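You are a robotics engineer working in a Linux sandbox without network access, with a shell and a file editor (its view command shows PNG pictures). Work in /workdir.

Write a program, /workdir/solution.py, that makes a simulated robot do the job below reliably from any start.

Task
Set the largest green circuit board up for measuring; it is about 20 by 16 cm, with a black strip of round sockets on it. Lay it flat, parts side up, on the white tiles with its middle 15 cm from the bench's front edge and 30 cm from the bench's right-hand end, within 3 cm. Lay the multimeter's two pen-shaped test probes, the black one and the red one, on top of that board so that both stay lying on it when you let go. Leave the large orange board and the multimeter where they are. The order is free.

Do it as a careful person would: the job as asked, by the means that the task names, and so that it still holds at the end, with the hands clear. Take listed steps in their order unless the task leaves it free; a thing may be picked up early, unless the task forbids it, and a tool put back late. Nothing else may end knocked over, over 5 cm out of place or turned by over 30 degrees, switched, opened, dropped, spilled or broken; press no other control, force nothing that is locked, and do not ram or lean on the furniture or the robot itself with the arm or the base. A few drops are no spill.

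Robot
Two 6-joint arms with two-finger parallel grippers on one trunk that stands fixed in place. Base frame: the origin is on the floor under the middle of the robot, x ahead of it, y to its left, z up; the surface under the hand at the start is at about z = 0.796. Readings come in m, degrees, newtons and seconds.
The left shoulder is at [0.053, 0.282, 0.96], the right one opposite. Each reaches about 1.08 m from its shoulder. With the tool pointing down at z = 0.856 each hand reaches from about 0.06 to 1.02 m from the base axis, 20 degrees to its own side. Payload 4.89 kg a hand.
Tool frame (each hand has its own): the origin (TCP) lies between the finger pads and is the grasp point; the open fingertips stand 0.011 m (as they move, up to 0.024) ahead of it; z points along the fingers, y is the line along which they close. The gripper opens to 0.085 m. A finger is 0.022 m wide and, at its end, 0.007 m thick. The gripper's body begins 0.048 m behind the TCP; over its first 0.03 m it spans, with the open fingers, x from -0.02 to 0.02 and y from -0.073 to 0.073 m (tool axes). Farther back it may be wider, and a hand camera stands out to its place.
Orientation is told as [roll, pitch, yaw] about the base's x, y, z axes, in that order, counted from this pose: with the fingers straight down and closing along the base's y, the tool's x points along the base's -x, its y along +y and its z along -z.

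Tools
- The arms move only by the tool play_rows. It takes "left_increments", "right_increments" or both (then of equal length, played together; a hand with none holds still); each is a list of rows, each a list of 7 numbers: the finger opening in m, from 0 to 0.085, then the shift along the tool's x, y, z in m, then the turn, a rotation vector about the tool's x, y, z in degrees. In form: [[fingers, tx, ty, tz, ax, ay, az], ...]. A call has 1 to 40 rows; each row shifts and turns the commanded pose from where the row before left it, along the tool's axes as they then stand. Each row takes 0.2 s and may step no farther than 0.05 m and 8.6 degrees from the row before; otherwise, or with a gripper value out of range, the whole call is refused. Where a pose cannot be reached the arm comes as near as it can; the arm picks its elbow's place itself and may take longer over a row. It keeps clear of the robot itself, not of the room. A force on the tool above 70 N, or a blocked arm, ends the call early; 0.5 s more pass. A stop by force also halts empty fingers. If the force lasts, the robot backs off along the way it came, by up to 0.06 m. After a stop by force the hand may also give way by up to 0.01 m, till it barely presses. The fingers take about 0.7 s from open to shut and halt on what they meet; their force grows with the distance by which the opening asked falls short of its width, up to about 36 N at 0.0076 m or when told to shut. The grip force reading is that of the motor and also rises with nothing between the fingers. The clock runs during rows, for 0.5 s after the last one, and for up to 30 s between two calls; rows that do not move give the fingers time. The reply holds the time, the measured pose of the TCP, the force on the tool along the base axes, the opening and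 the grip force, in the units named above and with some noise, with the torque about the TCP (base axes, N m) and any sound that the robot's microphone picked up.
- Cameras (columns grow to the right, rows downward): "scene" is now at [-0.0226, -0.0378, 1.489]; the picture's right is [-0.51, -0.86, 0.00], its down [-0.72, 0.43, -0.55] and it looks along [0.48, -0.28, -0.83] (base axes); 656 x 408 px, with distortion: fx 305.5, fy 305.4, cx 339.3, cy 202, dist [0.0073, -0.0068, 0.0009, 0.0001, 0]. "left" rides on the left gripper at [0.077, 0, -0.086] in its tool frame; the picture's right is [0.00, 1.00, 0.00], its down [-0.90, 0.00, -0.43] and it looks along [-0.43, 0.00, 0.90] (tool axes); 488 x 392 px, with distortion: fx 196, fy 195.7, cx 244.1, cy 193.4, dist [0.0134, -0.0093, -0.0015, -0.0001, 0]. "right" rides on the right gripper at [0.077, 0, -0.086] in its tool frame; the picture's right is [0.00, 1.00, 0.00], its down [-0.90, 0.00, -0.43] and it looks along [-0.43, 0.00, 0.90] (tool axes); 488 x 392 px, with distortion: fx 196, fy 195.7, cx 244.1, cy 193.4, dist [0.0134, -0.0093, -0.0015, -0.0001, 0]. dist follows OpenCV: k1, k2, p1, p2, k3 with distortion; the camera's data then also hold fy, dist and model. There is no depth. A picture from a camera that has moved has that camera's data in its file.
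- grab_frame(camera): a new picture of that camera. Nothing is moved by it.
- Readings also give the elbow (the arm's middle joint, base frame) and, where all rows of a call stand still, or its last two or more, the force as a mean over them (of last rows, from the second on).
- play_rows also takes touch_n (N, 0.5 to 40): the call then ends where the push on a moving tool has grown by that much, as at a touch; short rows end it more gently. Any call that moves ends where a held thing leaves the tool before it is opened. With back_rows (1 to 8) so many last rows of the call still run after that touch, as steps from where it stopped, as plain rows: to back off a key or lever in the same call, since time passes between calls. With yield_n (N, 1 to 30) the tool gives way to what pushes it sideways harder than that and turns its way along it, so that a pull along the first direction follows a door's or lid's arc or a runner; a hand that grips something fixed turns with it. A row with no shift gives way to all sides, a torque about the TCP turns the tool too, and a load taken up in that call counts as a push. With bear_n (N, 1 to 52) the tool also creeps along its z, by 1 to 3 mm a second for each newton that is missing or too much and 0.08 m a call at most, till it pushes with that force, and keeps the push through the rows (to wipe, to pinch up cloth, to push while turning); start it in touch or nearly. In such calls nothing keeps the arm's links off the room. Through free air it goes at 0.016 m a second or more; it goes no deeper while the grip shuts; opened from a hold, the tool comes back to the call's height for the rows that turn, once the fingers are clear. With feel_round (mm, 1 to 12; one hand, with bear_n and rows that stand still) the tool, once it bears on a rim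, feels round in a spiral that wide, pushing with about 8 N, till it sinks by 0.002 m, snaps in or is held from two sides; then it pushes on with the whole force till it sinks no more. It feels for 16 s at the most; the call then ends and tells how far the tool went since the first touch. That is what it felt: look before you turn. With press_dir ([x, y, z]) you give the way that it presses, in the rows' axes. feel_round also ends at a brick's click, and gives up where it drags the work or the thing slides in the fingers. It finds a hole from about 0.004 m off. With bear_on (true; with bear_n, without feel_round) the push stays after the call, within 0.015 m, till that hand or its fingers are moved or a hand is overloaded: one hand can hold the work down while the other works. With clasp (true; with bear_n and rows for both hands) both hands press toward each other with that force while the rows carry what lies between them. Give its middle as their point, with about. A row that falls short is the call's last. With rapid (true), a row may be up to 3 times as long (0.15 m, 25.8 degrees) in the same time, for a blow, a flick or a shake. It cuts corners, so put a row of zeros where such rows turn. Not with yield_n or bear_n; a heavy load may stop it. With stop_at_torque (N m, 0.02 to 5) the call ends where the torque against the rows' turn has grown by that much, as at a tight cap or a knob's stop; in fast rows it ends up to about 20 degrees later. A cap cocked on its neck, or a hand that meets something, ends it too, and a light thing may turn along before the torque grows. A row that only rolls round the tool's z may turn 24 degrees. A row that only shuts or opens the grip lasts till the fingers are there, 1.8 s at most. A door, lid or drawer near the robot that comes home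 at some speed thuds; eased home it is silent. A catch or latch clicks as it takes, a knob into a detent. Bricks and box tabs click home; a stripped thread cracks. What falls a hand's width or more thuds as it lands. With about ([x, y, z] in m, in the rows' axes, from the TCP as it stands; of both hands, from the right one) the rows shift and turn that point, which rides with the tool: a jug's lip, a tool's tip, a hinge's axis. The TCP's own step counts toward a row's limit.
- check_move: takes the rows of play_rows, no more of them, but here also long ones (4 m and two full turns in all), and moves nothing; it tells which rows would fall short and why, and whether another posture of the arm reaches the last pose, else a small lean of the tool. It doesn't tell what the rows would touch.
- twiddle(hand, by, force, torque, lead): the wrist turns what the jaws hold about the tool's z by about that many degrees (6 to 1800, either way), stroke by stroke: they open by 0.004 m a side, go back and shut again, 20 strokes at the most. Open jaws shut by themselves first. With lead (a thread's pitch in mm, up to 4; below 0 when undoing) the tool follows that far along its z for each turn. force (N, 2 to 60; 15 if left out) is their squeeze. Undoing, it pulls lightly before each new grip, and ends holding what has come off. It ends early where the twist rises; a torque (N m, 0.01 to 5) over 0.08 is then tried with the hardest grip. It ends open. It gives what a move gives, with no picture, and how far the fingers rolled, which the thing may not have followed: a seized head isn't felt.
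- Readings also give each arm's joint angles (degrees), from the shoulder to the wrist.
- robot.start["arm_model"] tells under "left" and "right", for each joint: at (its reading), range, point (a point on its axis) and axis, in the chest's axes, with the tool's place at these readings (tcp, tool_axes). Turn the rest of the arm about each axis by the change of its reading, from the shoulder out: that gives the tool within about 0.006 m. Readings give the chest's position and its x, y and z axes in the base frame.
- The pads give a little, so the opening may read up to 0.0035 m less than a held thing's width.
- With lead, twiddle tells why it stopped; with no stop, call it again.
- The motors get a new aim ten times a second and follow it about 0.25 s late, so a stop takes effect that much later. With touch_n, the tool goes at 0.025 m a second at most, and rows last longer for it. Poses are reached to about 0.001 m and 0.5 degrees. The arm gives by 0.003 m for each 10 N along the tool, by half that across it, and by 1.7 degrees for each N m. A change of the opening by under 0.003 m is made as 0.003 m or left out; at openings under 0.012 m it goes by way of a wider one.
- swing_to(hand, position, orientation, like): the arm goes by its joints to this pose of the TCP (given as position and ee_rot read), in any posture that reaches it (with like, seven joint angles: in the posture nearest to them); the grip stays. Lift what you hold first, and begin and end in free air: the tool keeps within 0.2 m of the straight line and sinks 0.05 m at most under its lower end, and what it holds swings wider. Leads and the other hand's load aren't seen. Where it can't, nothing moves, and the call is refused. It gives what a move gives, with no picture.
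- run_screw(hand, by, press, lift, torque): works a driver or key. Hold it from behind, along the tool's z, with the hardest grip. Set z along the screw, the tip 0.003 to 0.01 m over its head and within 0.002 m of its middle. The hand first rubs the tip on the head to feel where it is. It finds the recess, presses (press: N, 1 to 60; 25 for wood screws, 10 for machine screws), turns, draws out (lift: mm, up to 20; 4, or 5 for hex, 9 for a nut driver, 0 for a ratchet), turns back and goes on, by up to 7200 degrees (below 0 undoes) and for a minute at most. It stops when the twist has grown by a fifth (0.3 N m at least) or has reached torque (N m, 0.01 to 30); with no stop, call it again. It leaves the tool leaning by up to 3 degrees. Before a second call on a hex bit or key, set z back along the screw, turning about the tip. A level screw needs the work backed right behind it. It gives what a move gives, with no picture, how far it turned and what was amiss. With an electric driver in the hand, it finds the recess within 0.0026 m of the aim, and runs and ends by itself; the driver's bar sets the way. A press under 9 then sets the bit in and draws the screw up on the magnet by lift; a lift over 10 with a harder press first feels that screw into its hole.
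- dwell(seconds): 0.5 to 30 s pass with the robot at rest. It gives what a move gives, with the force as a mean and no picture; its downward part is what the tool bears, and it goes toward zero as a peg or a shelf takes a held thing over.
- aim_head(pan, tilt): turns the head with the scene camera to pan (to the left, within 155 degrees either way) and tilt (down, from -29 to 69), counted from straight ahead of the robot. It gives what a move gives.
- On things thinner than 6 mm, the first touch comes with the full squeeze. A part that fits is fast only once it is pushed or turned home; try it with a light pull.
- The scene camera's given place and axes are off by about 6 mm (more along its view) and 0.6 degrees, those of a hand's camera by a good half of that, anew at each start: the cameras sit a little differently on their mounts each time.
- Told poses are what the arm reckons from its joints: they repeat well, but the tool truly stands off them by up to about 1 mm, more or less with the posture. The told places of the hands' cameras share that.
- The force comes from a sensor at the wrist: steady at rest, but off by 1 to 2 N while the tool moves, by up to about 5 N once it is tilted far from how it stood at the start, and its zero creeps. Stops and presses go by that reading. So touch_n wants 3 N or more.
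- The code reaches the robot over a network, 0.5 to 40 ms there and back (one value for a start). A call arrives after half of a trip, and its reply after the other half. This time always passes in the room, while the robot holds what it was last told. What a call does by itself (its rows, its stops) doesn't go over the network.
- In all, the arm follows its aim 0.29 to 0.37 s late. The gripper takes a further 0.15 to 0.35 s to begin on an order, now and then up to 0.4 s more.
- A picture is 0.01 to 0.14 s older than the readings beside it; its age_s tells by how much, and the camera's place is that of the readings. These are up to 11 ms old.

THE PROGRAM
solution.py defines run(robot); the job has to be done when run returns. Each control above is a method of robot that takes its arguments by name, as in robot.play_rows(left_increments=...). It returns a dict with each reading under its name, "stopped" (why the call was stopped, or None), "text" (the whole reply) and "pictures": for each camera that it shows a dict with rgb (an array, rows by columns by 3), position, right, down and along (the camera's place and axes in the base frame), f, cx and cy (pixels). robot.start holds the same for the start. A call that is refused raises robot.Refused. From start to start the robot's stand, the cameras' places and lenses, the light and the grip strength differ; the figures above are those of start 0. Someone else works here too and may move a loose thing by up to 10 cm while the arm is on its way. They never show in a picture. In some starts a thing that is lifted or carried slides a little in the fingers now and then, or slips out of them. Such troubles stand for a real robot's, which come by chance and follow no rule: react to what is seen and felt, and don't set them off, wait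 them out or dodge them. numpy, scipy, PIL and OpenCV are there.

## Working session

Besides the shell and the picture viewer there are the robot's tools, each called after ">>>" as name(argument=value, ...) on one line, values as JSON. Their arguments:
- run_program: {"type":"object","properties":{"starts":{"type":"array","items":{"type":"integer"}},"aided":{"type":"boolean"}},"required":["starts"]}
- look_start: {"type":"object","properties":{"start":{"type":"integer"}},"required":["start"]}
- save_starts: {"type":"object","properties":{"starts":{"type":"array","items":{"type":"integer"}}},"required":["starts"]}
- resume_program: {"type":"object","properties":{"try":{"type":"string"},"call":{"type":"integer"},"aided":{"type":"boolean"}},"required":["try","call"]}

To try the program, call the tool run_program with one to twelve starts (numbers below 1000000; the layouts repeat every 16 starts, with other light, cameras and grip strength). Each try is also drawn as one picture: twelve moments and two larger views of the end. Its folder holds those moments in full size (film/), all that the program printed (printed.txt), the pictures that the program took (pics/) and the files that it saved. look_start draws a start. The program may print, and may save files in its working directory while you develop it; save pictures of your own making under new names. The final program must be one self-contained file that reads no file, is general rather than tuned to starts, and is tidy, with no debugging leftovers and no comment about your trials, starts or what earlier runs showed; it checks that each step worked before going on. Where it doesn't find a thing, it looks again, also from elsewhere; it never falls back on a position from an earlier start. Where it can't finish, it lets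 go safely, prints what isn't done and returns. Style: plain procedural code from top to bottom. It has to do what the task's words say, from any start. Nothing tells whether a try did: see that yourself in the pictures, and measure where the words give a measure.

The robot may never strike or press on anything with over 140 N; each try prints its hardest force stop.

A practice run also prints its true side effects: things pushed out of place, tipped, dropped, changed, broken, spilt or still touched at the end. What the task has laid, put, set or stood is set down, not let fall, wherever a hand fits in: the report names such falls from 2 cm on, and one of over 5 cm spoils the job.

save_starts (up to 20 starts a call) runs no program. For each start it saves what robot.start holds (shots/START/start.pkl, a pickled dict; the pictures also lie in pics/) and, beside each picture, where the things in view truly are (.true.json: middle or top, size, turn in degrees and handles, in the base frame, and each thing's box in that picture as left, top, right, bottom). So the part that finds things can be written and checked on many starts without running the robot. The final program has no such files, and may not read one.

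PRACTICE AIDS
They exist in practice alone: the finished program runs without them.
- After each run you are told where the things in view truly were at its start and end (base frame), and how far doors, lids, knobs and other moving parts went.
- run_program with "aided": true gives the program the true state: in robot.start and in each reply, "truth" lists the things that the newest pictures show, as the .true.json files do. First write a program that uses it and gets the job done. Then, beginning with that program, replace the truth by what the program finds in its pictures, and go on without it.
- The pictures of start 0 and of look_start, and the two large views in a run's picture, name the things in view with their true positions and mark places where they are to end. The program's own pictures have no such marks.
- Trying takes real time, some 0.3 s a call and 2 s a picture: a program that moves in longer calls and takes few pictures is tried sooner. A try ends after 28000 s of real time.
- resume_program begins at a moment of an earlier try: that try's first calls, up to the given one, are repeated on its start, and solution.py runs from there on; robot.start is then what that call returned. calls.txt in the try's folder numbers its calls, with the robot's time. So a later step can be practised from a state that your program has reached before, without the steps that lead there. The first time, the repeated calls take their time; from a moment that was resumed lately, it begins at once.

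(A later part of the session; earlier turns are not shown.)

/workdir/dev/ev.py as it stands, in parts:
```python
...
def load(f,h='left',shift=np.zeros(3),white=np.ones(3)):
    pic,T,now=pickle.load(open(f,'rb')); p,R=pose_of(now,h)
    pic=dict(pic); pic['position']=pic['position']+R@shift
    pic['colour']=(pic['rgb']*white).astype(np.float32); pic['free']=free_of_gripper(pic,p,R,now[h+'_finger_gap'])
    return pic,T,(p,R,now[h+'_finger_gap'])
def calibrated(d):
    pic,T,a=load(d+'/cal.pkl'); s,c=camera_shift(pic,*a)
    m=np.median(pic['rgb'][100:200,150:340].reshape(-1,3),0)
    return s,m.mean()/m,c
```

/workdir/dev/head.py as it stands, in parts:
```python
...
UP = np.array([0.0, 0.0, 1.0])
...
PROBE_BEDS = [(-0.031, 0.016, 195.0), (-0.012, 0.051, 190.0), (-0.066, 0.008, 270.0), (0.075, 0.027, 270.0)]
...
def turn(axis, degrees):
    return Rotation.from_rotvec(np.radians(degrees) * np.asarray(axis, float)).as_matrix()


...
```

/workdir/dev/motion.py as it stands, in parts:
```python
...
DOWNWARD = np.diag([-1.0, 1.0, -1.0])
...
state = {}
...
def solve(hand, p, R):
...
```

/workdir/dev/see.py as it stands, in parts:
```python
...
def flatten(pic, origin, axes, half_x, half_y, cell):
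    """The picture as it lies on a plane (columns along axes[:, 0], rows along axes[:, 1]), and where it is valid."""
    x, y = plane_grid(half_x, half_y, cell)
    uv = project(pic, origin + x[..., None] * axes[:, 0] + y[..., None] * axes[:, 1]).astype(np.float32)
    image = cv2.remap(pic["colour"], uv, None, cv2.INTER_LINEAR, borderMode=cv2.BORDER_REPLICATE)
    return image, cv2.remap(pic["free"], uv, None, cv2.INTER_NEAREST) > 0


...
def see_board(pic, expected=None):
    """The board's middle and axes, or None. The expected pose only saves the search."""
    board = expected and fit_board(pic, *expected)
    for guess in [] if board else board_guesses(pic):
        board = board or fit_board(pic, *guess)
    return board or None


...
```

```bash
cd /workdir; cat dev/see.py
```

```text
# ---------------------------------------------------------------- pictures

def project(pic, points):
    d = np.asarray(points, float) - pic["position"]
    depth = np.maximum(d @ pic["along"], 1e-3)
    x, y = np.clip(d @ pic["right"] / depth, -1.6, 1.6), np.clip(d @ pic["down"] / depth, -1.6, 1.6)
    k1, k2, p1, p2, k3 = pic.get("dist", np.zeros(5))
    r2 = x * x + y * y
    k = 1 + r2 * (k1 + r2 * (k2 + r2 * k3))
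    u = x * k + 2 * p1 * x * y + p2 * (r2 + 2 * x * x)
    v = y * k + p1 * (r2 + 2 * y * y) + 2 * p2 * x * y
    return np.stack([u * pic["f"] + pic["cx"], v * pic.get("fy", pic["f"]) + pic["cy"]], -1)


def free_of_gripper(pic, p, R, gap):
    """Mask of the pixels that the hand's own gripper does not hide."""
    free = np.ones(pic["rgb"].shape[:2], np.uint8)
    tip = tip_reach(gap)
    pieces = [[(0.03, -0.04, 0.04, -0.052), (0.03, -0.04, 0.04, -0.07)]]
    for side in (-1, 1):
        inner, outer = side * (gap / 2 - 0.0005), side * (gap / 2 + PAD_THICKNESS + 0.001)
        pieces.append([(0.012, inner, outer, tip + 0.001), (0.012, inner, outer, tip - 0.04)])
        pieces.append([(0.009, inner, outer + side * 0.005, tip - 0.011), (0.012, inner, side * 0.07, -0.05),
                       (0.022, inner, side * 0.075, -0.065)])
    for piece in pieces:
        corners = np.array([(s * x, y, z) for x, y0, y1, z in piece for y in (y0, y1) for s in (-1, 1)])
        cv2.fillConvexPoly(free, cv2.convexHull(project(pic, corners @ R.T + p).round().astype(np.int32)), 0)
    return free


def plane_grid(half_x, half_y, cell):
    xs, ys = (np.arange(-round(half / cell), round(half / cell) + 1) * cell for half in (half_x, half_y))
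    return np.meshgrid(xs, ys)


def flatten(pic, origin, axes, half_x, half_y, cell):
    """The picture as it lies on a plane (columns along axes[:, 0], rows along axes[:, 1]), and where it is valid."""
    x, y = plane_grid(half_x, half_y, cell)
    uv = project(pic, origin + x[..., None] * axes[:, 0] + y[..., None] * axes[:, 1]).astype(np.float32)
    image = cv2.remap(pic["colour"], uv, None, cv2.INTER_LINEAR, borderMode=cv2.BORDER_REPLICATE)
    return image, cv2.remap(pic["free"], uv, None, cv2.INTER_NEAREST) > 0


def peak(score):
    """Column and row of a map's maximum, between the cells, and its value."""
    row, col = np.unravel_index(score.argmax(), score.shape)
    place = np.array([col, row], float)
    if 0 < row < score.shape[0] - 1 and 0 < col < score.shape[1] - 1:
        for i, (a, b, c) in enumerate((score[row, col - 1:col + 2], score[row - 1:row + 2, col])):
            place[i] += 0.5 * (a - c) / min(a - 2 * b + c, -1e-9)
    return place, score[row, col]


def camera_shift(pic, p, R, gap):
    """How far a hand camera sits off its told place (tool axes), from the open pads' outline against the tiles."""
    w, g, t, z = PAD_HALF_WIDTH, gap / 2, PAD_THICKNESS, tip_reach(gap)
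    edges = [((w, g + 0.0015, z), (w, g + t - 0.0015, z), (0, 0, 1)),
             ((w - 0.003, g, z), (-w + 0.006, g, z), (0, -1, 0)),
             ((w, g + t, z - 0.002), (w, g + t, z - 0.011), (0, 1, 0)),
             ((-w, g, z - 0.006), (-w, g, z - 0.024), (0, -1, 0))]
    mirrors = np.array([[1, -1, 1], [1, 1, 1]])
    points = np.vstack([np.linspace(a, b, 5) * m for m in mirrors for a, b, _ in edges])
    outward = np.vstack([np.tile(n, (5, 1)) * m for m in mirrors for _, _, n in edges])
    grey = cv2.GaussianBlur(pic["rgb"].astype(np.float32).mean(2), (0, 0), 1.0)
    grey = np.minimum(grey / np.median(grey), 1.0)

    def contrast(shift):
        inner, outer = (project(pic, (points + s * outward - shift[..., None, :]) @ R.T + p) for s in (-0.001, 0.001))
        inner, outer = (map_coordinates(grey, [uv[..., 1], uv[..., 0]], order=1) for uv in (inner, outer))
        return (outer - inner).mean(-1)

    steps = np.arange(-0.012, 0.0121, 0.0012)
    shifts = np.stack(np.meshgrid(steps, steps, 1.6 * steps), -1).reshape(-1, 3)
    first = shifts[contrast(shifts).argmax()]
    simplex = first + 0.001 * np.vstack([np.zeros(3), np.eye(3)])
    best = minimize(lambda s: -contrast(s), first, method="Nelder-Mead", options={"initial_simplex": simplex, "xatol": 2e-5})
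    return best.x, -best.fun


# ---------------------------------------------------------------- the bench's corner

def edge_steps(pic, origin, axes, half, cell):
    """Steps in brightness across the plane's two axes, with thin lines such as joints and leads taken out."""
    image, valid = flatten(pic, origin, axes, half, half, cell)
    level = np.log(cv2.GaussianBlur(image.mean(2), (0, 0), 0.7) + 20)
    level = cv2.morphologyEx(level, cv2.MORPH_CLOSE, np.ones((7, 7)))
    valid = cv2.erode(valid.astype(np.uint8), np.ones((9, 9)))
    kernel = np.array([[-1, -1, 0, 1, 1]], np.float32) / 2
    return [np.clip(cv2.filter2D(level, -1, k), 0, cap) * valid / cap for k, cap in ((kernel, 0.15), (kernel.T, 0.06))]


def see_corner(pics):
    """The bench's front right corner and its axes (inward, leftward). Only edges at the top's height agree in all views."""
    origin = np.mean([pic["position"] for pic in pics], 0)
    origin[2] = BENCH_Z
    half, cell, length = 0.45, 0.002, 100
    arm = np.r_[np.zeros(length), np.ones(length + 1)].astype(np.float32)[None] / (length + 1)
    best = (0.0, None, None)
    for yaw in np.arange(-12.0, 12.1, 1.5):
        axes = turn(UP, yaw)
        views = np.array([edge_steps(pic, origin, axes, half, cell) for pic in pics])
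        front, end = np.sort(views, 0)[-2]
        front = cv2.filter2D(front, -1, arm.T, borderType=cv2.BORDER_CONSTANT)
        end = cv2.filter2D(end, -1, arm, borderType=cv2.BORDER_CONSTANT)
        place, score = peak(cv2.GaussianBlur(front * end, (0, 0), 1.0))
        if score > best[0]:
            best = (score, origin + axes[:, :2] @ (place * cell - half), axes)
    state["dbg"] = best[0]
    return best[1:] if best[0] > 0.15 else None


# ---------------------------------------------------------------- the board

def spread_on(part, u, v):
    """How far out on a part the points u, v (mm, board frame) lie: 0 in its middle, 1 on its rim."""
    a, b = (u - part[0]) / (part[3] / 2), (v - part[1]) / (part[4] / 2)
    return np.hypot(a, b) if part[5] else np.maximum(abs(a), abs(b))


def board_guesses(pic):
    """Places where a drawing of the whole board fits the picture best, at any heading."""
    cell, half = 0.003, 0.45
    x, y = plane_grid(0.105, 0.105, cell)
    drawings = []
    for yaw in range(0, 360, 6):
        u, v, _ = np.moveaxis(np.stack([x, y, 0 * x], -1) @ turn(UP, yaw) * 1000, -1, 0)
        drawing = np.full(x.shape + (3,), GREEN, np.float32)
        for part in DARK_PARTS + MARKS:
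            drawing[spread_on(part, u, v) < 1] = part[6]
        inside = (abs(u) < BOARD_SIZE[0] * 500) & (abs(v) < BOARD_SIZE[1] * 500)
        detail = np.log(cv2.GaussianBlur(drawing.mean(2), (0, 0), 0.9) + 20)
        detail = (detail - detail[inside].mean()) * inside
        drawings.append((yaw, detail / np.linalg.norm(detail), inside.astype(np.float32) / inside.sum()))
    guesses = []
    for height in (0.005, 0.02, 0.035):
        origin = np.r_[pic["position"][:2], BENCH_Z + height]
        image, valid = flatten(pic, origin, np.eye(3), half, half, cell / 2)
        image = cv2.GaussianBlur(image, (0, 0), 1.5)[::2, ::2]
        valid = valid[::2, ::2]
        green = ((image[..., 1] > 1.12 * image[..., 0]) & (image[..., 1] > 1.05 * image[..., 2]) & valid).astype(np.float32)
        if green.sum() < 500:
            continue
        level = np.log(image.mean(2) + 20)
        level = (level - np.median(level[green > 0])) * valid
        found = []
        for yaw, detail, inside in drawings:
            mean, square, share = (cv2.filter2D(m, -1, inside) for m in (level, level * level, green))
            spread = np.sqrt(np.maximum(square - mean * mean, 0.02) * np.count_nonzero(inside))
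            place, score = peak(cv2.filter2D(level, -1, detail) / spread * np.minimum(share, 0.6) / 0.6)
            found.append((score, origin + np.r_[place * cell - half, -0.003], turn(UP, yaw)))
        guesses += sorted(found, key=lambda g: -g[0])[:2]
    return [g[1:] for g in sorted(guesses, key=lambda g: -g[0]) if g[0] > 0.2]


def match_marks(pic, origin, axes, reach):
    """The marks seen within reach of where the pose puts them: their numbers and their pixels."""
    cell = 0.00075
    blur = max(0.0009, 0.7 * np.linalg.norm(origin - pic["position"]) / pic["f"]) / cell
    numbers, pixels = [], []
    for number, part in enumerate(MARKS):
        half = np.array(part[3:5]) / 2000 + 0.003
        x, y = plane_grid(*half, cell)
        out = spread_on(part, x * 1000 + part[0], y * 1000 + part[1])[..., None]
        drawing = np.where(out < 0.55, part[7], np.where(out < 1, part[6], part[8])).astype(np.float32)
        drawing, shape = cv2.GaussianBlur(drawing, (0, 0), blur), (out[..., 0] < 1).astype(np.float32)
        middle = origin + axes @ np.array(part[:3]) / 1000
        image, valid = flatten(pic, middle, axes, *(half + reach), cell)
        scores = cv2.matchTemplate(image, drawing, cv2.TM_CCOEFF_NORMED)
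        hidden = cv2.matchTemplate((~valid).astype(np.float32), shape / shape.sum(), cv2.TM_CCORR)
        place, score = peak(scores)
        offset = (place - (np.array(scores.shape[::-1]) - 1) / 2) * cell
        if score > 0.55 and np.abs(offset).max() < reach - cell and hidden[round(place[1]), round(place[0])] < 0.05:
            numbers.append(number)
            pixels.append(project(pic, middle + axes[:, :2] @ offset))
    return np.array(numbers, int), np.array(pixels)


def fit_board(pic, origin, axes, needed=8):
    """The board's pose, refined from a guess by its marks; None unless enough of them agree."""
    for reach, slack in ((0.009, 0.0015), (0.005, 0.001), (0.003, 0.0006)):
        numbers, pixels = match_marks(pic, origin, axes, reach)
        if len(numbers) < needed:
            return None
        marks = np.array([MARKS[n][:3] for n in numbers]) / 1000
        scale = np.linalg.norm(origin - pic["position"]) / pic["f"]

        def misfit(x):
            moved = Rotation.from_rotvec(x[3:]).as_matrix() @ axes
            errors = (project(pic, origin + x[:3] + marks @ moved.T) - pixels) * scale
            return np.r_[errors.ravel(), x[3:5] * 0.004]

        fit = least_squares(misfit, np.zeros(6), loss="cauchy", f_scale=slack, x_scale=[1, 1, 1, 10, 10, 10])
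        origin, axes = origin + fit.x[:3], Rotation.from_rotvec(fit.x[3:]).as_matrix() @ axes
    agree = np.linalg.norm(fit.fun[:-2].reshape(-1, 2), axis=1) < max(0.0015, scale)
    state["dbg"] = (numbers[agree], pixels[agree])
    enough = agree.sum() >= needed and (numbers[agree] < len(SOCKETS)).sum() >= 2
    return (origin, axes) if enough and axes[2, 2] > 0.7 else None


def see_board(pic, expected=None):
    """The board's middle and axes, or None. The expected pose only saves the search."""
    board = expected and fit_board(pic, *expected)
    for guess in [] if board else board_guesses(pic):
        board = board or fit_board(pic, *guess)
    return board or None


# ---------------------------------------------------------------- the probes

def probe_likeness(image, colour):
    red, green, blue = np.moveaxis(np.log(image + 12), -1, 0)
    if colour == "red":
        return red - green - 0.7 * abs(green - blue)
    return -np.maximum(np.maximum(red, green), blue)


def disc(cells):
    return cv2.getStructuringElement(cv2.MORPH_ELLIPSE, (cells, cells))


def probe_guesses(pic, colour, middle, half, board):
    """Places and headings of bars of a probe's colour and size near a point of the bench."""
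    cell = 0.0015
    image, valid = flatten(pic, middle, np.eye(3), half, half, cell)
    likeness = cv2.GaussianBlur(probe_likeness(image, colour), (0, 0), 0.6)
    bars = cv2.morphologyEx(likeness, cv2.MORPH_OPEN, disc(3)) - cv2.morphologyEx(likeness, cv2.MORPH_OPEN, disc(13))
    bars = np.clip(bars / 0.5, 0, 1) * valid
    if board is not None and colour == "black":
        x, y = plane_grid(half, half, cell)
        u, v, _ = np.moveaxis((np.stack([x, y, 0 * x], -1) + middle - board[0]) @ board[1] * 1000, -1, 0)
        for part in DARK_PARTS:
            bars[spread_on(part, u, v) < 1.2] *= 0.3
    x, y = plane_grid(0.063, 0.063, cell)
    guesses = []
    for yaw in range(0, 180, 4):
        along, across, _ = np.abs(np.moveaxis(np.stack([x, y, 0 * x], -1) @ turn(UP, yaw), -1, 0))
        body = (along < HANDLE_HALF - 0.004) & (across < 0.0022)
        flanks = (along < HANDLE_HALF) & (abs(across - 0.011) < 0.002)
        ends = (abs(along - HANDLE_HALF - 0.01) < 0.006) & (across < 0.0022)
        kernel = body / body.sum() - 0.7 * flanks / flanks.sum() - 0.5 * ends / ends.sum()
        place, score = peak(cv2.filter2D(bars.astype(np.float32), -1, kernel.astype(np.float32)))
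        guesses.append((score, middle + np.r_[(place - (len(bars) - 1) / 2) * cell, 0.0], yaw))
    distinct = []
    for score, place, yaw in sorted(guesses, key=lambda g: -g[0]):
        if score > 0.35 and all(np.linalg.norm(place - other) > 0.02 for other, _ in distinct):
            distinct.append((place, yaw))
            state.setdefault("dbg2", []).append(round(float(score), 2))
    return distinct[:3]


def fit_probe(pic, colour, middle, yaw):
    """How well a handle's outline fits near a guess, with its refined middle and the needle's heading."""
    likeness = probe_likeness(cv2.GaussianBlur(pic["colour"], (0, 0), 0.6), colour)
    along, across = plane_grid(0.056, 0.011, 0.001)
    outline = abs(across) * 1000 < np.interp(along * 1000, *HANDLE_SHAPE, left=1.0, right=0.4)
    blur = max(0.8, 800 * np.linalg.norm(middle - pic["position"]) / pic["f"])
    outline = cv2.GaussianBlur(outline.astype(np.float32), (0, 0), blur).ravel()
    points = np.stack([along.ravel(), across.ravel(), 0 * along.ravel()], -1)

    def samples(x):
        uv = project(pic, middle + np.r_[x[:2] / 1000, 0.0] + points @ turn(UP, x[2]).T).T[::-1]
        return map_coordinates(likeness, uv, order=1), map_coordinates(pic["free"], uv, order=0) > 0

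    values, seen = samples(np.array([0.0, 0.0, yaw]))
    if seen[outline > 0.5].mean() < 0.75 or seen[outline < 0.1].mean() < 0.4:
        return 0.0, middle, yaw
    inside = np.median(values[seen & (outline > 0.5)])
    around = min(np.percentile(values[seen & (outline < 0.1)], 70), inside - 0.3)

    def mismatch(x):
        return -np.corrcoef(np.clip(samples(x)[0], around, inside)[seen], outline[seen])[0, 1]

    simplex = np.array([0.0, 0.0, yaw]) + 2.0 * np.vstack([np.zeros(3), np.eye(3)])
    best = minimize(mismatch, simplex[0], method="Nelder-Mead", options={"initial_simplex": simplex, "xatol": 0.05})
    return -best.fun, middle + np.r_[best.x[:2] / 1000, 0.0], best.x[2]


def see_probe(pic, colour, near, half, board):
    """The middle of a probe's handle and its needle's heading, or None; it is sought within half of near."""
    middle = np.r_[near[:2], BENCH_Z + HANDLE_HEIGHT]
    fits = [fit_probe(pic, colour, place, yaw + flip)
            for place, yaw in probe_guesses(pic, colour, middle, half, board) for flip in (0, 180)]
    best = max(fits, key=lambda fit: fit[0], default=(0.0,))
    state["dbg"] = [round(float(f[0]), 2) for f in fits]
    return best[1:] if best[0] > 0.7 else None
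```

```bash
cd /workdir; cat dev/motion.py; cat dev/ev.py; cat dev/t2.py; cat dev/mont.py
```

```text
import pickle
import cv2
import numpy as np
from scipy.spatial.transform import Rotation

BENCH_Z = 0.796
UP = np.array([0.0, 0.0, 1.0])
DOWNWARD = np.diag([-1.0, 1.0, -1.0])
OPEN = 0.085
state = {}


def turn(axis, degrees):
    return Rotation.from_rotvec(np.radians(degrees) * np.asarray(axis, float)).as_matrix()


def tool_pose(hand):
    now = state["now"]
    R = Rotation.from_euler("xyz", now[hand + "_ee_rot"], degrees=True).as_matrix() @ DOWNWARD
    return np.array(now[hand + "_position"], float), R


def joints(hand):
    return np.array(state["now"][hand + "_joint angles"], float)


def forward(hand, q):
    model = state["model"][hand]
    R, t = np.array(state["now"]["chest axes"], float).T, np.array(state["now"]["chest position"], float)
    axes, points = [], []
    for axis, point, angle in zip(model["axis"], model["point"], q - model["at"]):
        axes.append(R @ axis)
        points.append(R @ point + t)
        step = turn(axis, angle)
        t, R = t + R @ (point - step @ point), R @ step
    p = R @ model["tcp"] + t
    return p, R @ np.array(model["tool_axes"]).T, np.vstack([np.cross(axes, p - points).T, np.array(axes).T])


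def solve(hand, p, R):
    low, high = np.array(state["model"][hand]["range"], float).T
    low[3], low[6], high[6] = 14.0, -720.0, 720.0
    q = joints(hand)
    for _ in range(50):
        p_now, R_now, J = forward(hand, q)
        error = np.r_[p - p_now, Rotation.from_matrix(R @ R_now.T).as_rotvec()]
        if np.abs(error).max() < 3e-4:
            q[6] = (q[6] + 180.0) % 360.0 - 180.0
            return q if abs(q[6]) < 172.0 else None
        step = np.degrees(J.T @ np.linalg.solve(J @ J.T + 1e-4 * np.eye(6), error))
        q = np.clip(q + step * min(1.0, 20.0 / np.abs(step).max()), low, high)
    return None


def play(robot, hand, poses, **options):
    rows = []
    p0, R0 = tool_pose(hand)
    for p, R in poses:
        spin = np.degrees(Rotation.from_matrix(R0.T @ R).as_rotvec())
        rows.append([float(v) for v in (state["gap"][hand], *(R0.T @ (p - p0)), *spin)])
        p0, R0 = p, R
    for i in range(0, len(rows), 40):
        state["now"] = robot.play_rows(**{hand + "_increments": rows[i:i + 40]}, **options)
        if state["now"]["stopped"]:
            return False
    return True


def glide(robot, hand, p, R=None, step=0.02, **options):
    p0, R0 = tool_pose(hand)
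    spin = np.zeros(3) if R is None else Rotation.from_matrix(R0.T @ R).as_rotvec()
    n = int(np.ceil(max(1e-6, np.linalg.norm(p - p0) / step, np.degrees(np.linalg.norm(spin)) / 4.0)))
    poses = [(p0 + (p - p0) * s, R0 @ Rotation.from_rotvec(spin * s).as_matrix()) for s in np.arange(1, n + 1) / n]
    return play(robot, hand, poses, **options)


def travel(robot, hand, p, R):
    q0, q1 = joints(hand), solve(hand, p, R)
    if q1 is None:
        return False
    p0, _ = tool_pose(hand)
    slack = p0 - forward(hand, q0)[0]
    n = int(np.ceil(max(1e-6, np.linalg.norm(p - p0) / 0.03, np.linalg.norm(q1 - q0) / 6.0)))
    while True:
        poses = [tool_pose(hand)]
        for s in np.arange(1, n + 1) / n:
            p_s, R_s, _ = forward(hand, q0 + (q1 - q0) * s)
            p_s = p_s + slack * (1 - s)
            p_s[2] = max(p_s[2], p0[2] + (p[2] - p0[2]) * s)
            poses.append((p_s, R_s))
        if all(np.linalg.norm(b[0] - a[0]) < 0.045 and Rotation.from_matrix(a[1].T @ b[1]).magnitude() < np.radians(8.0)
               for a, b in zip(poses, poses[1:])):
            return play(robot, hand, poses[1:])
        n += 2


def set_fingers(robot, hand, gap):
    state["gap"][hand] = gap
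    play(robot, hand, [tool_pose(hand)])
    return state["now"][hand + "_finger_gap"]
import sys,pickle,time,glob,os
exec(open('/workdir/dev/head.py').read()); exec(open('/workdir/dev/see.py').read())
def pose_of(now,h):
    return np.array(now[h+'_position']),Rotation.from_euler("xyz", now[h + "_ee_rot"], degrees=True).as_matrix() @ DOWNWARD
def load(f,h='left',shift=np.zeros(3),white=np.ones(3)):
    pic,T,now=pickle.load(open(f,'rb')); p,R=pose_of(now,h)
    pic=dict(pic); pic['position']=pic['position']+R@shift
    pic['colour']=(pic['rgb']*white).astype(np.float32); pic['free']=free_of_gripper(pic,p,R,now[h+'_finger_gap'])
    return pic,T,(p,R,now[h+'_finger_gap'])
def calibrated(d):
    pic,T,a=load(d+'/cal.pkl'); s,c=camera_shift(pic,*a)
    m=np.median(pic['rgb'][100:200,150:340].reshape(-1,3),0)
    return s,m.mean()/m,c
exec(open('dev/ev.py').read())
np.set_printoptions(precision=1,suppress=True,linewidth=200)
for d in sorted(glob.glob('runs/007_*')):
    s,w,q=calibrated(d)
    for c in ('black','red'):
      out=[]
      for n in ['over','placed0',c+'_near0',c+'_hover0','end']:
        pic,T,_=load(f'{d}/{n}.pkl','left',s,w) if os.path.exists(f'{d}/{n}.pkl') else load(f'{d}/placed1.pkl','left',s,w)
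        t=T.get('green main board'); B=t and (np.array(t['centre'])-[0,0,0.0078],turn(UP,t['yaw']))
        tp=T.get(c+' test probe'); state['dbg2']=[]
        if not tp: continue
        A=turn(UP,tp['yaw']); g=np.array(tp['centre'])-0.0095*A[:,0]
        t0=time.time(); b=see_probe(pic,c,g,0.12 if 'hover' in n else 0.3,B)
        out.append(f"{n[-6:]} {None if b is None else ((b[0]-g)@A*1e3)[:2]} {b and round((b[1]-tp['yaw']+180)%360-180)} {state['dbg2'][:2]} {state['dbg'][:3]}")
      print(d[-1],c,'|'.join(out).replace(', ',','))
print(time.time()-t0)
import cv2,numpy as np,pickle,sys
d=sys.argv[1]; names=sys.argv[2:]
ims=[np.ascontiguousarray(pickle.load(open(f'{d}/{n}.pkl','rb'))[0]['rgb'][:,:,::-1]) for n in names]
ims=[cv2.resize(i,(488,392)) if i.shape[:2]!=(392,488) else i for i in ims]
for i,n in zip(ims,names): cv2.putText(i,n,(5,380),0,0.7,(0,255,255),2)
while len(ims)%3: ims.append(ims[0]*0)
cv2.imwrite('/tmp/z.png',np.vstack([np.hstack(ims[i:i+3]) for i in range(0,len(ims),3)]))
```

```bash
cd /workdir; cat solution.py | sed -n '150,500p'
```

```text
        LOG.append(f"gap {set_fingers(robot, h, 0.0)} {state['now']['left_finger_force']}")
        p = tool_pose(h)[0]
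        glide(robot, h, p + 0.012 * UP, R, step=0.004); tell(robot, h, f"lift{k}")
        glide(robot, h, p + [-0.18, 0, 0.012], R); tell(robot, h, f"carry{k}")
        g = goal + (p - o) + [0, 0, 0.03]
        glide(robot, h, g, R); tell(robot, h, f"above{k}")
        LOG.append(f"gap {state['now']['left_finger_gap']} {state['now']['stopped']}")
        if state["now"]["left_finger_gap"] < 0.06:
            set_fingers(robot, h, OPEN); glide(robot, h, g + 0.1 * UP); tell(robot, h, f"lost{k}"); continue
        glide(robot, h, g - 0.022 * UP, R, step=0.008)
        glide(robot, h, g - 0.04 * UP, R, step=0.001, touch_n=3)
        set_fingers(robot, h, OPEN)
        glide(robot, h, g + [-0.04, 0, 0.08], R); tell(robot, h, f"placed{k}")
        break
    for c, u, v in [("black", -0.02, 0.015), ("red", -0.03, 0.039)]:
        n = c + " test probe"
        for k in range(3):
            t = TT[n]; a = turn(UP, t["yaw"])[:, 0]
            g = A(t["centre"]) - 0.012 * a
            R = turn(UP, t["yaw"] - 180) @ DOWNWARD
            state["gap"][h] = 0.021
            travel(robot, h, g + 0.10 * UP, R); tell(robot, h, f"{c}_near{k}")
            if np.linalg.norm(A(TT[n]["centre"]) - t["centre"]) > 0.003: continue
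            glide(robot, h, g + 0.048 * UP, R); tell(robot, h, f"{c}_hover{k}")
            if np.linalg.norm(A(TT[n]["centre"]) - t["centre"]) > 0.003: continue
            glide(robot, h, g + 0.025 * UP, R, step=0.012)
            glide(robot, h, g + 0.008 * UP, R, step=0.001, touch_n=3)
            glide(robot, h, tool_pose(h)[0] + 0.0012 * UP, R)
            LOG.append(f"gap {set_fingers(robot, h, 0.0)}")
            p = tool_pose(h)[0]
            glide(robot, h, p + 0.03 * UP, R, step=0.01); tell(robot, h, f"{c}_lift{k}")
            o, B = bframe(); q = o + B @ [u, v, 0]; q[2] = p[2]
            R = turn(UP, TT["green main board"]["yaw"]) @ DOWNWARD
            glide(robot, h, q + 0.03 * UP, R); tell(robot, h, f"{c}_above{k}")
            LOG.append(f"gap {state['now']['left_finger_gap']} {state['now']['stopped']}")
            if state["now"]["left_finger_gap"] < 0.004:
                glide(robot, h, q + 0.1 * UP); tell(robot, h, f"{c}_lost{k}"); continue
            glide(robot, h, q + 0.009 * UP, R, step=0.01)
            glide(robot, h, q - 0.006 * UP, R, step=0.001, touch_n=3)
            LOG.append(f"touch {tool_pose(h)[0] - q}")
            set_fingers(robot, h, 0.016)
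            glide(robot, h, q + 0.08 * UP, R, step=0.012); tell(robot, h, f"{c}_placed{k}")
            break
    state["gap"][h] = OPEN
    travel(robot, h, goal + [-0.07, 0, 0.12], lean(30)); tell(robot, h, "end")
```

```bash
cd /workdir; sed -n '95,150p' solution.py; ls runs/007_start0; cat runs/007_start0/calls.txt | head -80
```

```text
def set_fingers(robot, hand, gap):
    state["gap"][hand] = gap
    play(robot, hand, [tool_pose(hand)])
    return state["now"][hand + "_finger_gap"]

LOG = []
def truth(r):
    t = r["truth"]
    return {x["name"]: x for x in (t["things"] if isinstance(t, dict) else t)}
TT = {}
def tell(robot, cam, name):
    r = robot.grab_frame(camera=cam)
    T = truth(r)
    now = {k: v for k, v in state["now"].items() if k not in ("pictures", "truth")}
    pickle.dump((r["pictures"][cam], T, now), open(name + ".pkl", "wb"))
    for n, t in T.items():
        if n in TT and "centre" in t and "yaw" in t and (np.linalg.norm(np.array(t["centre"]) - TT[n]["centre"]) > 0.004):
            LOG.append(f"{name} t={now['time_s']} {n} {TT[n]['centre']} {TT[n]['yaw']} -> {t['centre']} {t['yaw']} tilt {t.get('tilt')}")
    TT.update(T)
    open("log.txt", "w").write("\n".join(LOG) + "\n")
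    return TT

def lean(pitch, yaw=0):
    return turn(UP, yaw) @ turn([0, 1, 0], -pitch) @ turn(UP, 180) @ DOWNWARD

def bframe():
    t = TT["green main board"]
    return np.array(t["centre"]) - [0, 0, 0.0078], turn(UP, t["yaw"])

def run(robot):
    state.update(now=robot.start, model=robot.start["arm_model"], gap={"left": OPEN, "right": OPEN})
    TT.update(truth(robot.start))
    top = TT["tiled bench"]["top"]
    goal = np.array([top[0] - 0.288, top[1] - 0.44, BENCH_Z])
    A = np.array
    travel(robot, "right", A([0.50, -0.30, 1.05]), DOWNWARD); tell(robot, "right", "r0")
    travel(robot, "right", A([0.55, -0.20, 0.95]), DOWNWARD); tell(robot, "right", "r1")
    travel(robot, "right", A([0.50, -0.52, 1.05]), DOWNWARD); tell(robot, "right", "r2")
    h = "left"
    travel(robot, h, A([0.55, 0.10, 0.95]), lean(30)); tell(robot, h, "cal")
    travel(robot, h, A([0.68, 0.02, 1.05]), lean(30)); tell(robot, h, "over")
    for k in range(3):
        o, B = bframe(); Rs = B @ turn(UP, 2.3); s = o + B @ [0.0066, -0.026, 0]
        R = lean(30, TT["green main board"]["yaw"] + 92.3)
        if not travel(robot, h, s - 0.04 * Rs[:, 1] + 0.08 * UP, R): LOG.append("unreachable"); tell(robot, h, "x"); return
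        tell(robot, h, f"near{k}")
        if np.linalg.norm(bframe()[0] - o) > 0.003: continue
        glide(robot, h, s + 0.042 * UP, R); tell(robot, h, f"hover{k}")
        if np.linalg.norm(bframe()[0] - o) > 0.003: continue
        glide(robot, h, s + 0.022 * UP, R, step=0.01)
        glide(robot, h, s + 0.008 * UP, R, step=0.001, touch_n=3); tell(robot, h, f"down{k}")
        LOG.append(f"touch {tool_pose(h)[0] - s}")
        glide(robot, h, tool_pose(h)[0] + 0.005 * UP, R)
        LOG.append(f"gap {set_fingers(robot, h, 0.0)} {state['now']['left_finger_force']}")
above0.pkl
black_above0.pkl
black_hover0.pkl
black_lift0.pkl
black_near0.pkl
black_placed0.pkl
cal.pkl
calls.txt
carry0.pkl
down0.pkl
end.pkl
film
film.png
hover0.pkl
lift0.pkl
log.txt
near0.pkl
over.pkl
pics
placed0.pkl
printed.txt
r0.pkl
r1.pkl
r2.pkl
red_above0.pkl
red_hover0.pkl
red_lift0.pkl
red_near0.pkl
red_placed0.pkl
solution.py
1 1.2 s play_rows
2 1.3 s grab_frame
3 2.9 s play_rows
4 2.9 s grab_frame
5 6.0 s play_rows
6 6.0 s grab_frame
7 12.6 s play_rows
8 12.7 s grab_frame
9 14.7 s play_rows
10 14.7 s grab_frame
11 17.1 s play_rows
12 17.2 s grab_frame
13 18.5 s play_rows
14 18.5 s grab_frame
15 19.6 s play_rows
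16 21.9 s play_rows
17 21.9 s grab_frame
18 22.7 s play_rows
19 24.6 s play_rows
20 26.0 s play_rows
21 26.0 s grab_frame
22 28.7 s play_rows
23 28.7 s grab_frame
24 31.9 s play_rows
25 31.9 s grab_frame
26 33.2 s play_rows
27 35.0 s play_rows
28 36.3 s play_rows
29 38.1 s play_rows
30 38.1 s grab_frame
31 41.8 s play_rows
32 41.8 s grab_frame
33 43.0 s play_rows
34 43.0 s grab_frame
35 44.1 s play_rows
36 46.6 s play_rows
37 47.5 s play_rows
38 48.7 s play_rows
39 50.1 s play_rows
40 50.1 s grab_frame
41 52.8 s play_rows
42 52.8 s grab_frame
43 54.0 s play_rows
44 55.1 s play_rows
45 56.4 s play_rows
46 58.2 s play_rows
47 58.2 s grab_frame
48 60.3 s play_rows
49 60.3 s grab_frame
50 61.5 s play_rows
51 61.5 s grab_frame
52 62.6 s play_rows
53 65.0 s play_rows
54 65.8 s play_rows
55 67.3 s play_rows
56 68.7 s play_rows
57 68.7 s grab_frame
58 71.4 s play_rows
59 71.4 s grab_frame
60 72.6 s play_rows
61 74.4 s play_rows
62 75.4 s play_rows
63 77.4 s play_rows
64 77.5 s grab_frame
65 81.3 s play_rows
66 81.3 s grab_frame
```

View /workdir/start0/pics/000_scene.png

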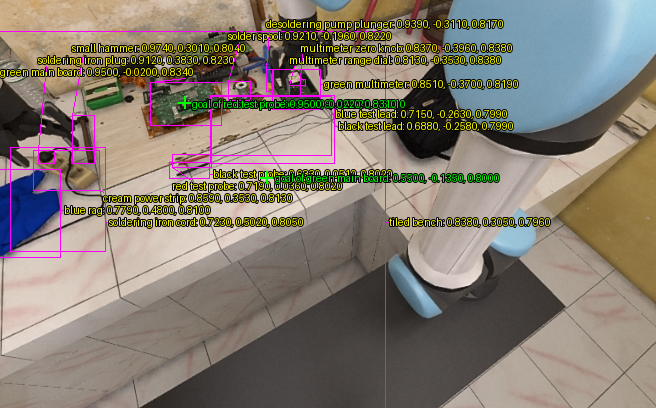

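```bash
cd /workdir; python3 dev/mont.py runs/007_start3 r0 cal over near0 hover0 placed0 black_near0 red_near0 end; nproc
```

```text
2
```

View /tmp/z.png

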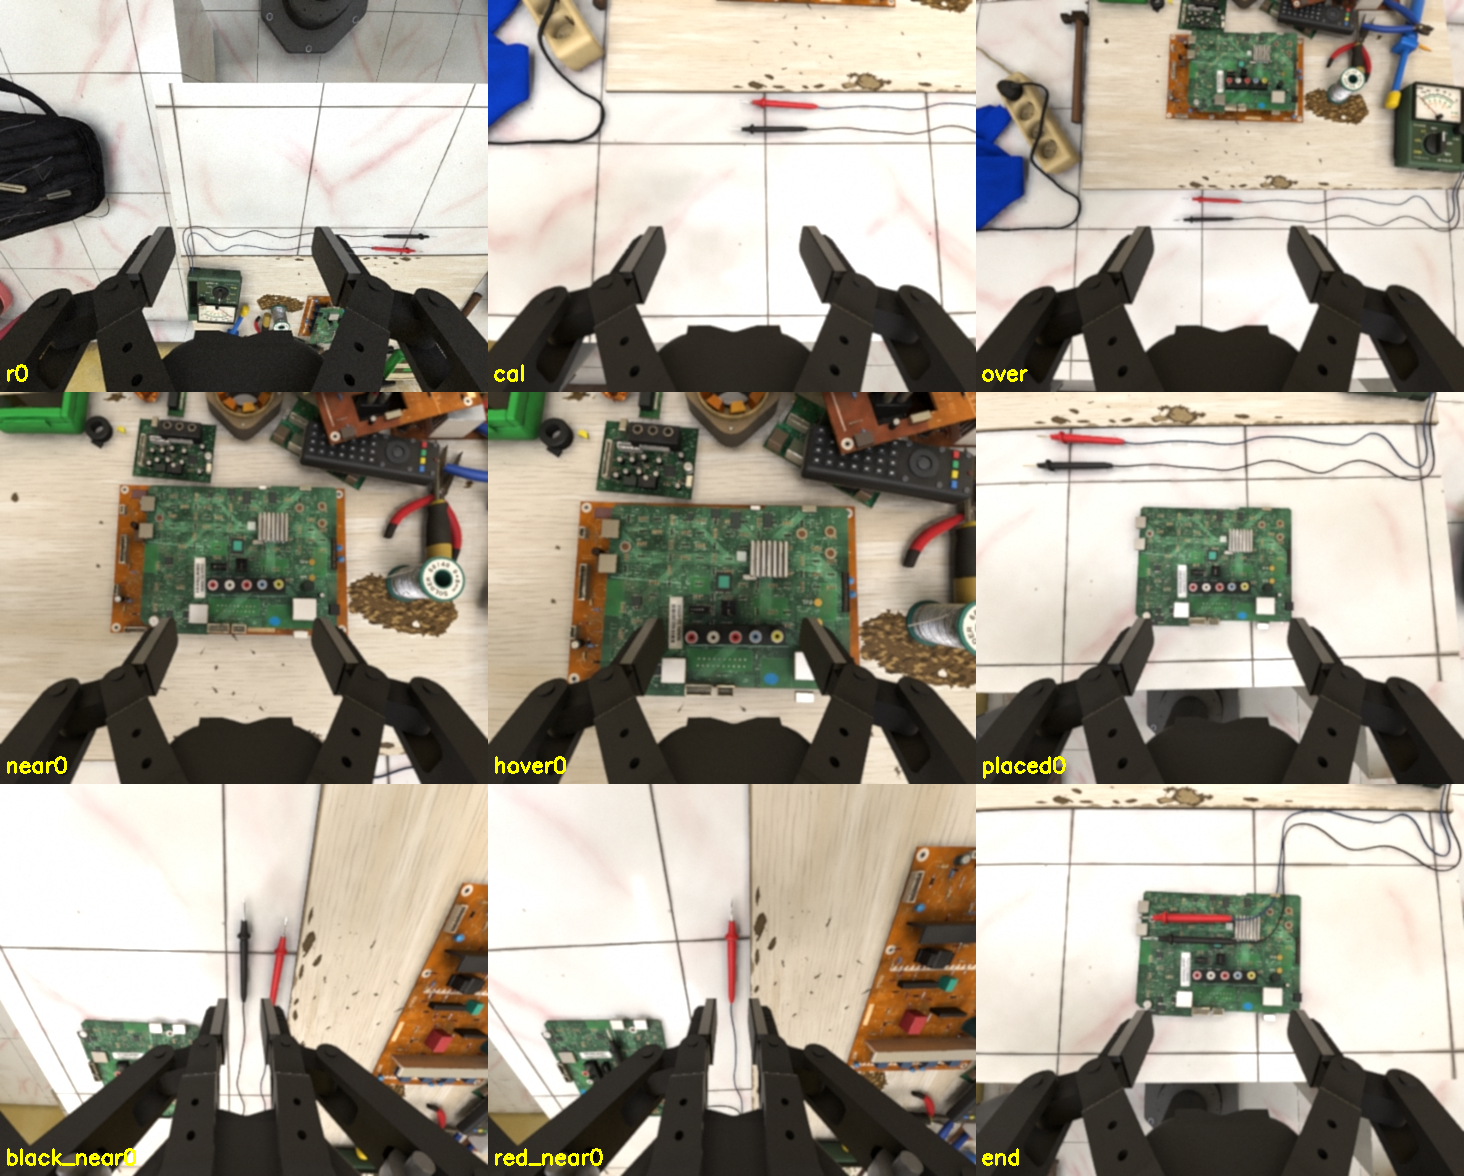

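```bash
cd /workdir; cat > /tmp/beds.py <<'E'
exec(open('/workdir/dev/ev.py').read())
d='runs/007_start3'
s,w,q=calibrated(d)
ims=[]
for n in ('hover0','end'):
    pic,T,_=load(f'{d}/{n}.pkl','left',s,w)
    b=see_board(pic)
    cell=0.0003
    im,v=flatten(pic,b[0],b[1],0.115,0.09,cell)
    im=np.clip(im,0,255).astype(np.uint8)[:,:,::-1].copy()
    def px(u,v): return (int(u/cell+im.shape[1]/2),int(v/cell+im.shape[0]/2))
    cv2.rectangle(im,px(-0.097,-0.075),px(0.097,0.075),(0,255,255),1)
    if n=='hover0':
      for u,v,h in PROBE_BEDS:
        a=turn(UP,h)[:2,0]; nrm=turn(UP,h)[:2,1]; c=np.array([u,v])
        P=[c+a*s1*0.0465+nrm*s2*0.0045 for s1,s2 in((-1,-1),(1,-1),(1,1),(-1,1))]
        cv2.polylines(im,[np.array([px(*p) for p in P])],True,(255,0,255),1)
        cv2.line(im,px(*(c+a*0.0465)),px(*(c+a*0.0655)),(255,0,255),1)
        P=[c+a*s1*0.011+nrm*s2*0.016 for s1,s2 in((-1,-1),(1,-1),(1,1),(-1,1))]
        cv2.polylines(im,[np.array([px(*p) for p in P])],True,(255,255,0),1)
    ims.append(im[::-1])
cv2.imwrite('/tmp/z.png',np.hstack(ims))
E
python3 /tmp/beds.py; python3 - <<'E'
import pickle
pic,T,now=pickle.load(open('/workdir/runs/007_start3/end.pkl','rb'))
for k in ('green main board','black test probe','red test probe','black test lead'): print(T.get(k))
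print(list(T))
E
```

```text
{'name': 'green main board', 'centre': [0.551, -0.133, 0.805], 'size': [0.198, 0.154, 0.019], 'yaw': -92.0, 'tilt': 0, 'foot_top_z': [0.796, 0.815]}
{'name': 'black test probe', 'centre': [0.566, -0.099, 0.805], 'size': [0.112, 0.014, 0.014], 'yaw': 88.0, 'tilt': 18, 'foot_top_z': [0.794, 0.816]}
{'name': 'red test probe', 'centre': [0.591, -0.092, 0.807], 'size': [0.112, 0.014, 0.014], 'yaw': 89.0, 'tilt': 2, 'foot_top_z': [0.798, 0.815]}
{'name': 'black test lead', 'centre': [0.671, -0.308, 0.799], 'corners': [[0.767, -0.419, 0.82], [0.564, -0.155, 0.803], [0.564, -0.155, 0.803], [0.671, -0.442, 0.797]], 'top_z': 0.82}
['green main board', 'tiled bench', 'black test probe', 'red test probe', 'black test lead', 'blue test lead', 'multimeter range dial', 'multimeter zero knob', 'phone', 'green multimeter']
```

View /tmp/z.png

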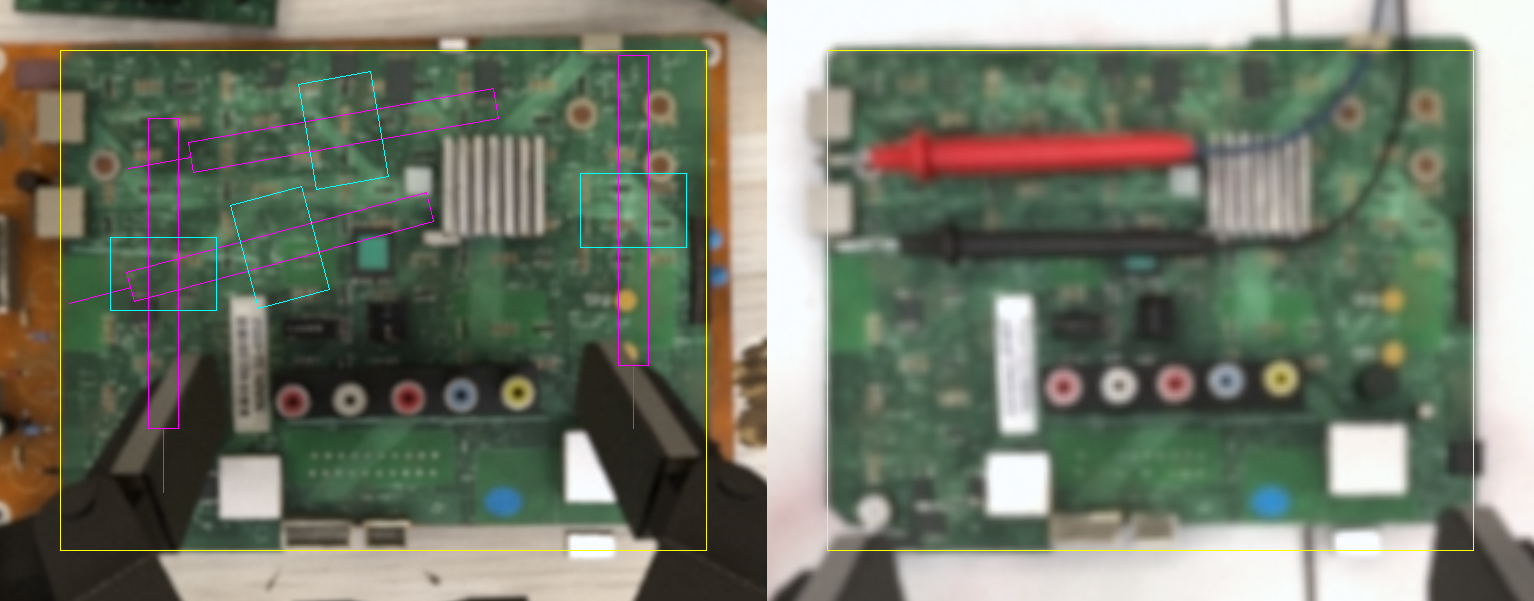

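```bash
cd /workdir; cat > /tmp/reach.py <<'E'
exec(open('/workdir/dev/motion.py').read())
s=pickle.load(open('/workdir/shots/0/start.pkl','rb'))
state.update(now=s,model=s['arm_model'])
print(s['arm_model']['left']['range'],s['arm_model']['right']['range'])
def lean(p,yaw=0): return turn(UP,yaw)@turn([0,1,0],-p)@turn(UP,180)@DOWNWARD
np.set_printoptions(precision=0,suppress=True,linewidth=200)
for pos in [(0.924,-0.026,0.847),(0.974,0.024,0.847),(0.974,0.124,0.847),(0.974,-0.07,0.847),(1.05,0.024,0.847),(0.73,-0.026,0.86),(0.524,-0.14,0.82),(0.574,-0.09,0.82)]:
  for h in ('left','right'):
    out=[]
    for yaw in (-25,0,25):
      for p in (30,37,45,53):
        q=solve(h,np.array(pos),lean(p,yaw))
        if q is not None: out.append(f"{yaw}:{p} j4={q[3]:.0f} j7={q[6]:.0f}"); break
      else: out.append(f"{yaw}: none")
    print(pos,h,out)
for pos in [(0.72,0.03,0.82),(0.87,0.09,0.9),(0.87,-0.0,0.9),(0.57,-0.11,0.82)]:
  for h in ('left','right'):
    out=[]
    for yaw in (60,90,120,-90,0,180):
        q=solve(h,np.array(pos),turn(UP,yaw-180)@DOWNWARD)
        out.append(None if q is None else (yaw,round(q[3]),round(q[6])))
    print(pos,h,out)
E
python3 /tmp/reach.py
```

```text
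[[-170.0, 170.0], [-95.0, 112.0], [0.0, 0.0], [2.0, 164.0], [-66.0, 273.0], [-170.0, 170.0], [-175.0, 175.0]] [[-170.0, 170.0], [-95.0, 112.0], [0.0, 0.0], [2.0, 164.0], [-66.0, 273.0], [-170.0, 170.0], [-175.0, 175.0]]
(0.924, -0.026, 0.847) left ['-25: none', '0:30 j4=39 j7=-161', '25:30 j4=22 j7=-134']
(0.924, -0.026, 0.847) right ['-25:30 j4=37 j7=-137', '0:30 j4=49 j7=-164', '25:30 j4=53 j7=171']
(0.974, 0.024, 0.847) left ['-25:30 j4=35 j7=171', '0:30 j4=30 j7=-164', '25:37 j4=17 j7=-140']
(0.974, 0.024, 0.847) right ['-25: none', '0:37 j4=26 j7=-163', '25: none']
(0.974, 0.124, 0.847) left ['-25:30 j4=49 j7=165', '0:30 j4=47 j7=-170', '25:30 j4=36 j7=-144']
(0.974, 0.124, 0.847) right ['-25: none', '0: none', '25: none']
(0.974, -0.07, 0.847) left ['-25: none', '0:45 j4=19 j7=-162', '25: none']
(0.974, -0.07, 0.847) right ['-25:30 j4=24 j7=-141', '0:30 j4=39 j7=-167', '25:30 j4=42 j7=168']
(1.05, 0.024, 0.847) left ['-25: none', '0: none', '25: none']
(1.05, 0.024, 0.847) right ['-25: none', '0: none', '25: none']
(0.73, -0.026, 0.86) left ['-25: none', '0:30 j4=84 j7=-155', '25:30 j4=75 j7=-128']
(0.73, -0.026, 0.86) right ['-25:30 j4=83 j7=-131', '0:30 j4=90 j7=-159', '25: none']
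(0.524, -0.14, 0.82) left ['-25:30 j4=101 j7=-165', '0:30 j4=95 j7=-137', '25:30 j4=86 j7=-108']
(0.524, -0.14, 0.82) right ['-25:30 j4=126 j7=-132', '0:30 j4=132 j7=-161', '25:30 j4=135 j7=171']
(0.574, -0.09, 0.82) left ['-25:30 j4=103 j7=-170', '0:30 j4=98 j7=-144', '25:30 j4=89 j7=-115']
(0.574, -0.09, 0.82) right ['-25:30 j4=114 j7=-130', '0:30 j4=120 j7=-158', '25: none']
(0.72, 0.03, 0.82) left [(60, 72, -99), (90, 72, -69), (120, 72, -39), (-90, 72, 111), (0, 72, -159), (180, 72, 21)]
(0.72, 0.03, 0.82) right [(60, 63, 145), (90, 63, 115), (120, 63, 85), (-90, 63, -65), (0, 64, -155), (180, 64, 25)]
(0.87, 0.09, 0.9) left [(60, 32, -107), (90, 32, -77), (120, 32, -47), (-90, 32, 103), (0, 32, -167), (180, 32, 13)]
(0.87, 0.09, 0.9) right [None, None, None, None, None, None]
(0.87, -0.0, 0.9) left [None, None, None, None, None, None]
(0.87, -0.0, 0.9) right [None, None, None, None, None, None]
(0.57, -0.11, 0.82) left [(60, 79, -84), (90, 79, -54), (120, 79, -24), (-90, 79, 126), (0, 79, -144), (180, 79, 36)]
(0.57, -0.11, 0.82) right [(60, 106, 138), (90, 106, 108), (120, 106, 78), (-90, 106, -72), (0, 106, -162), (180, 106, 18)]
```

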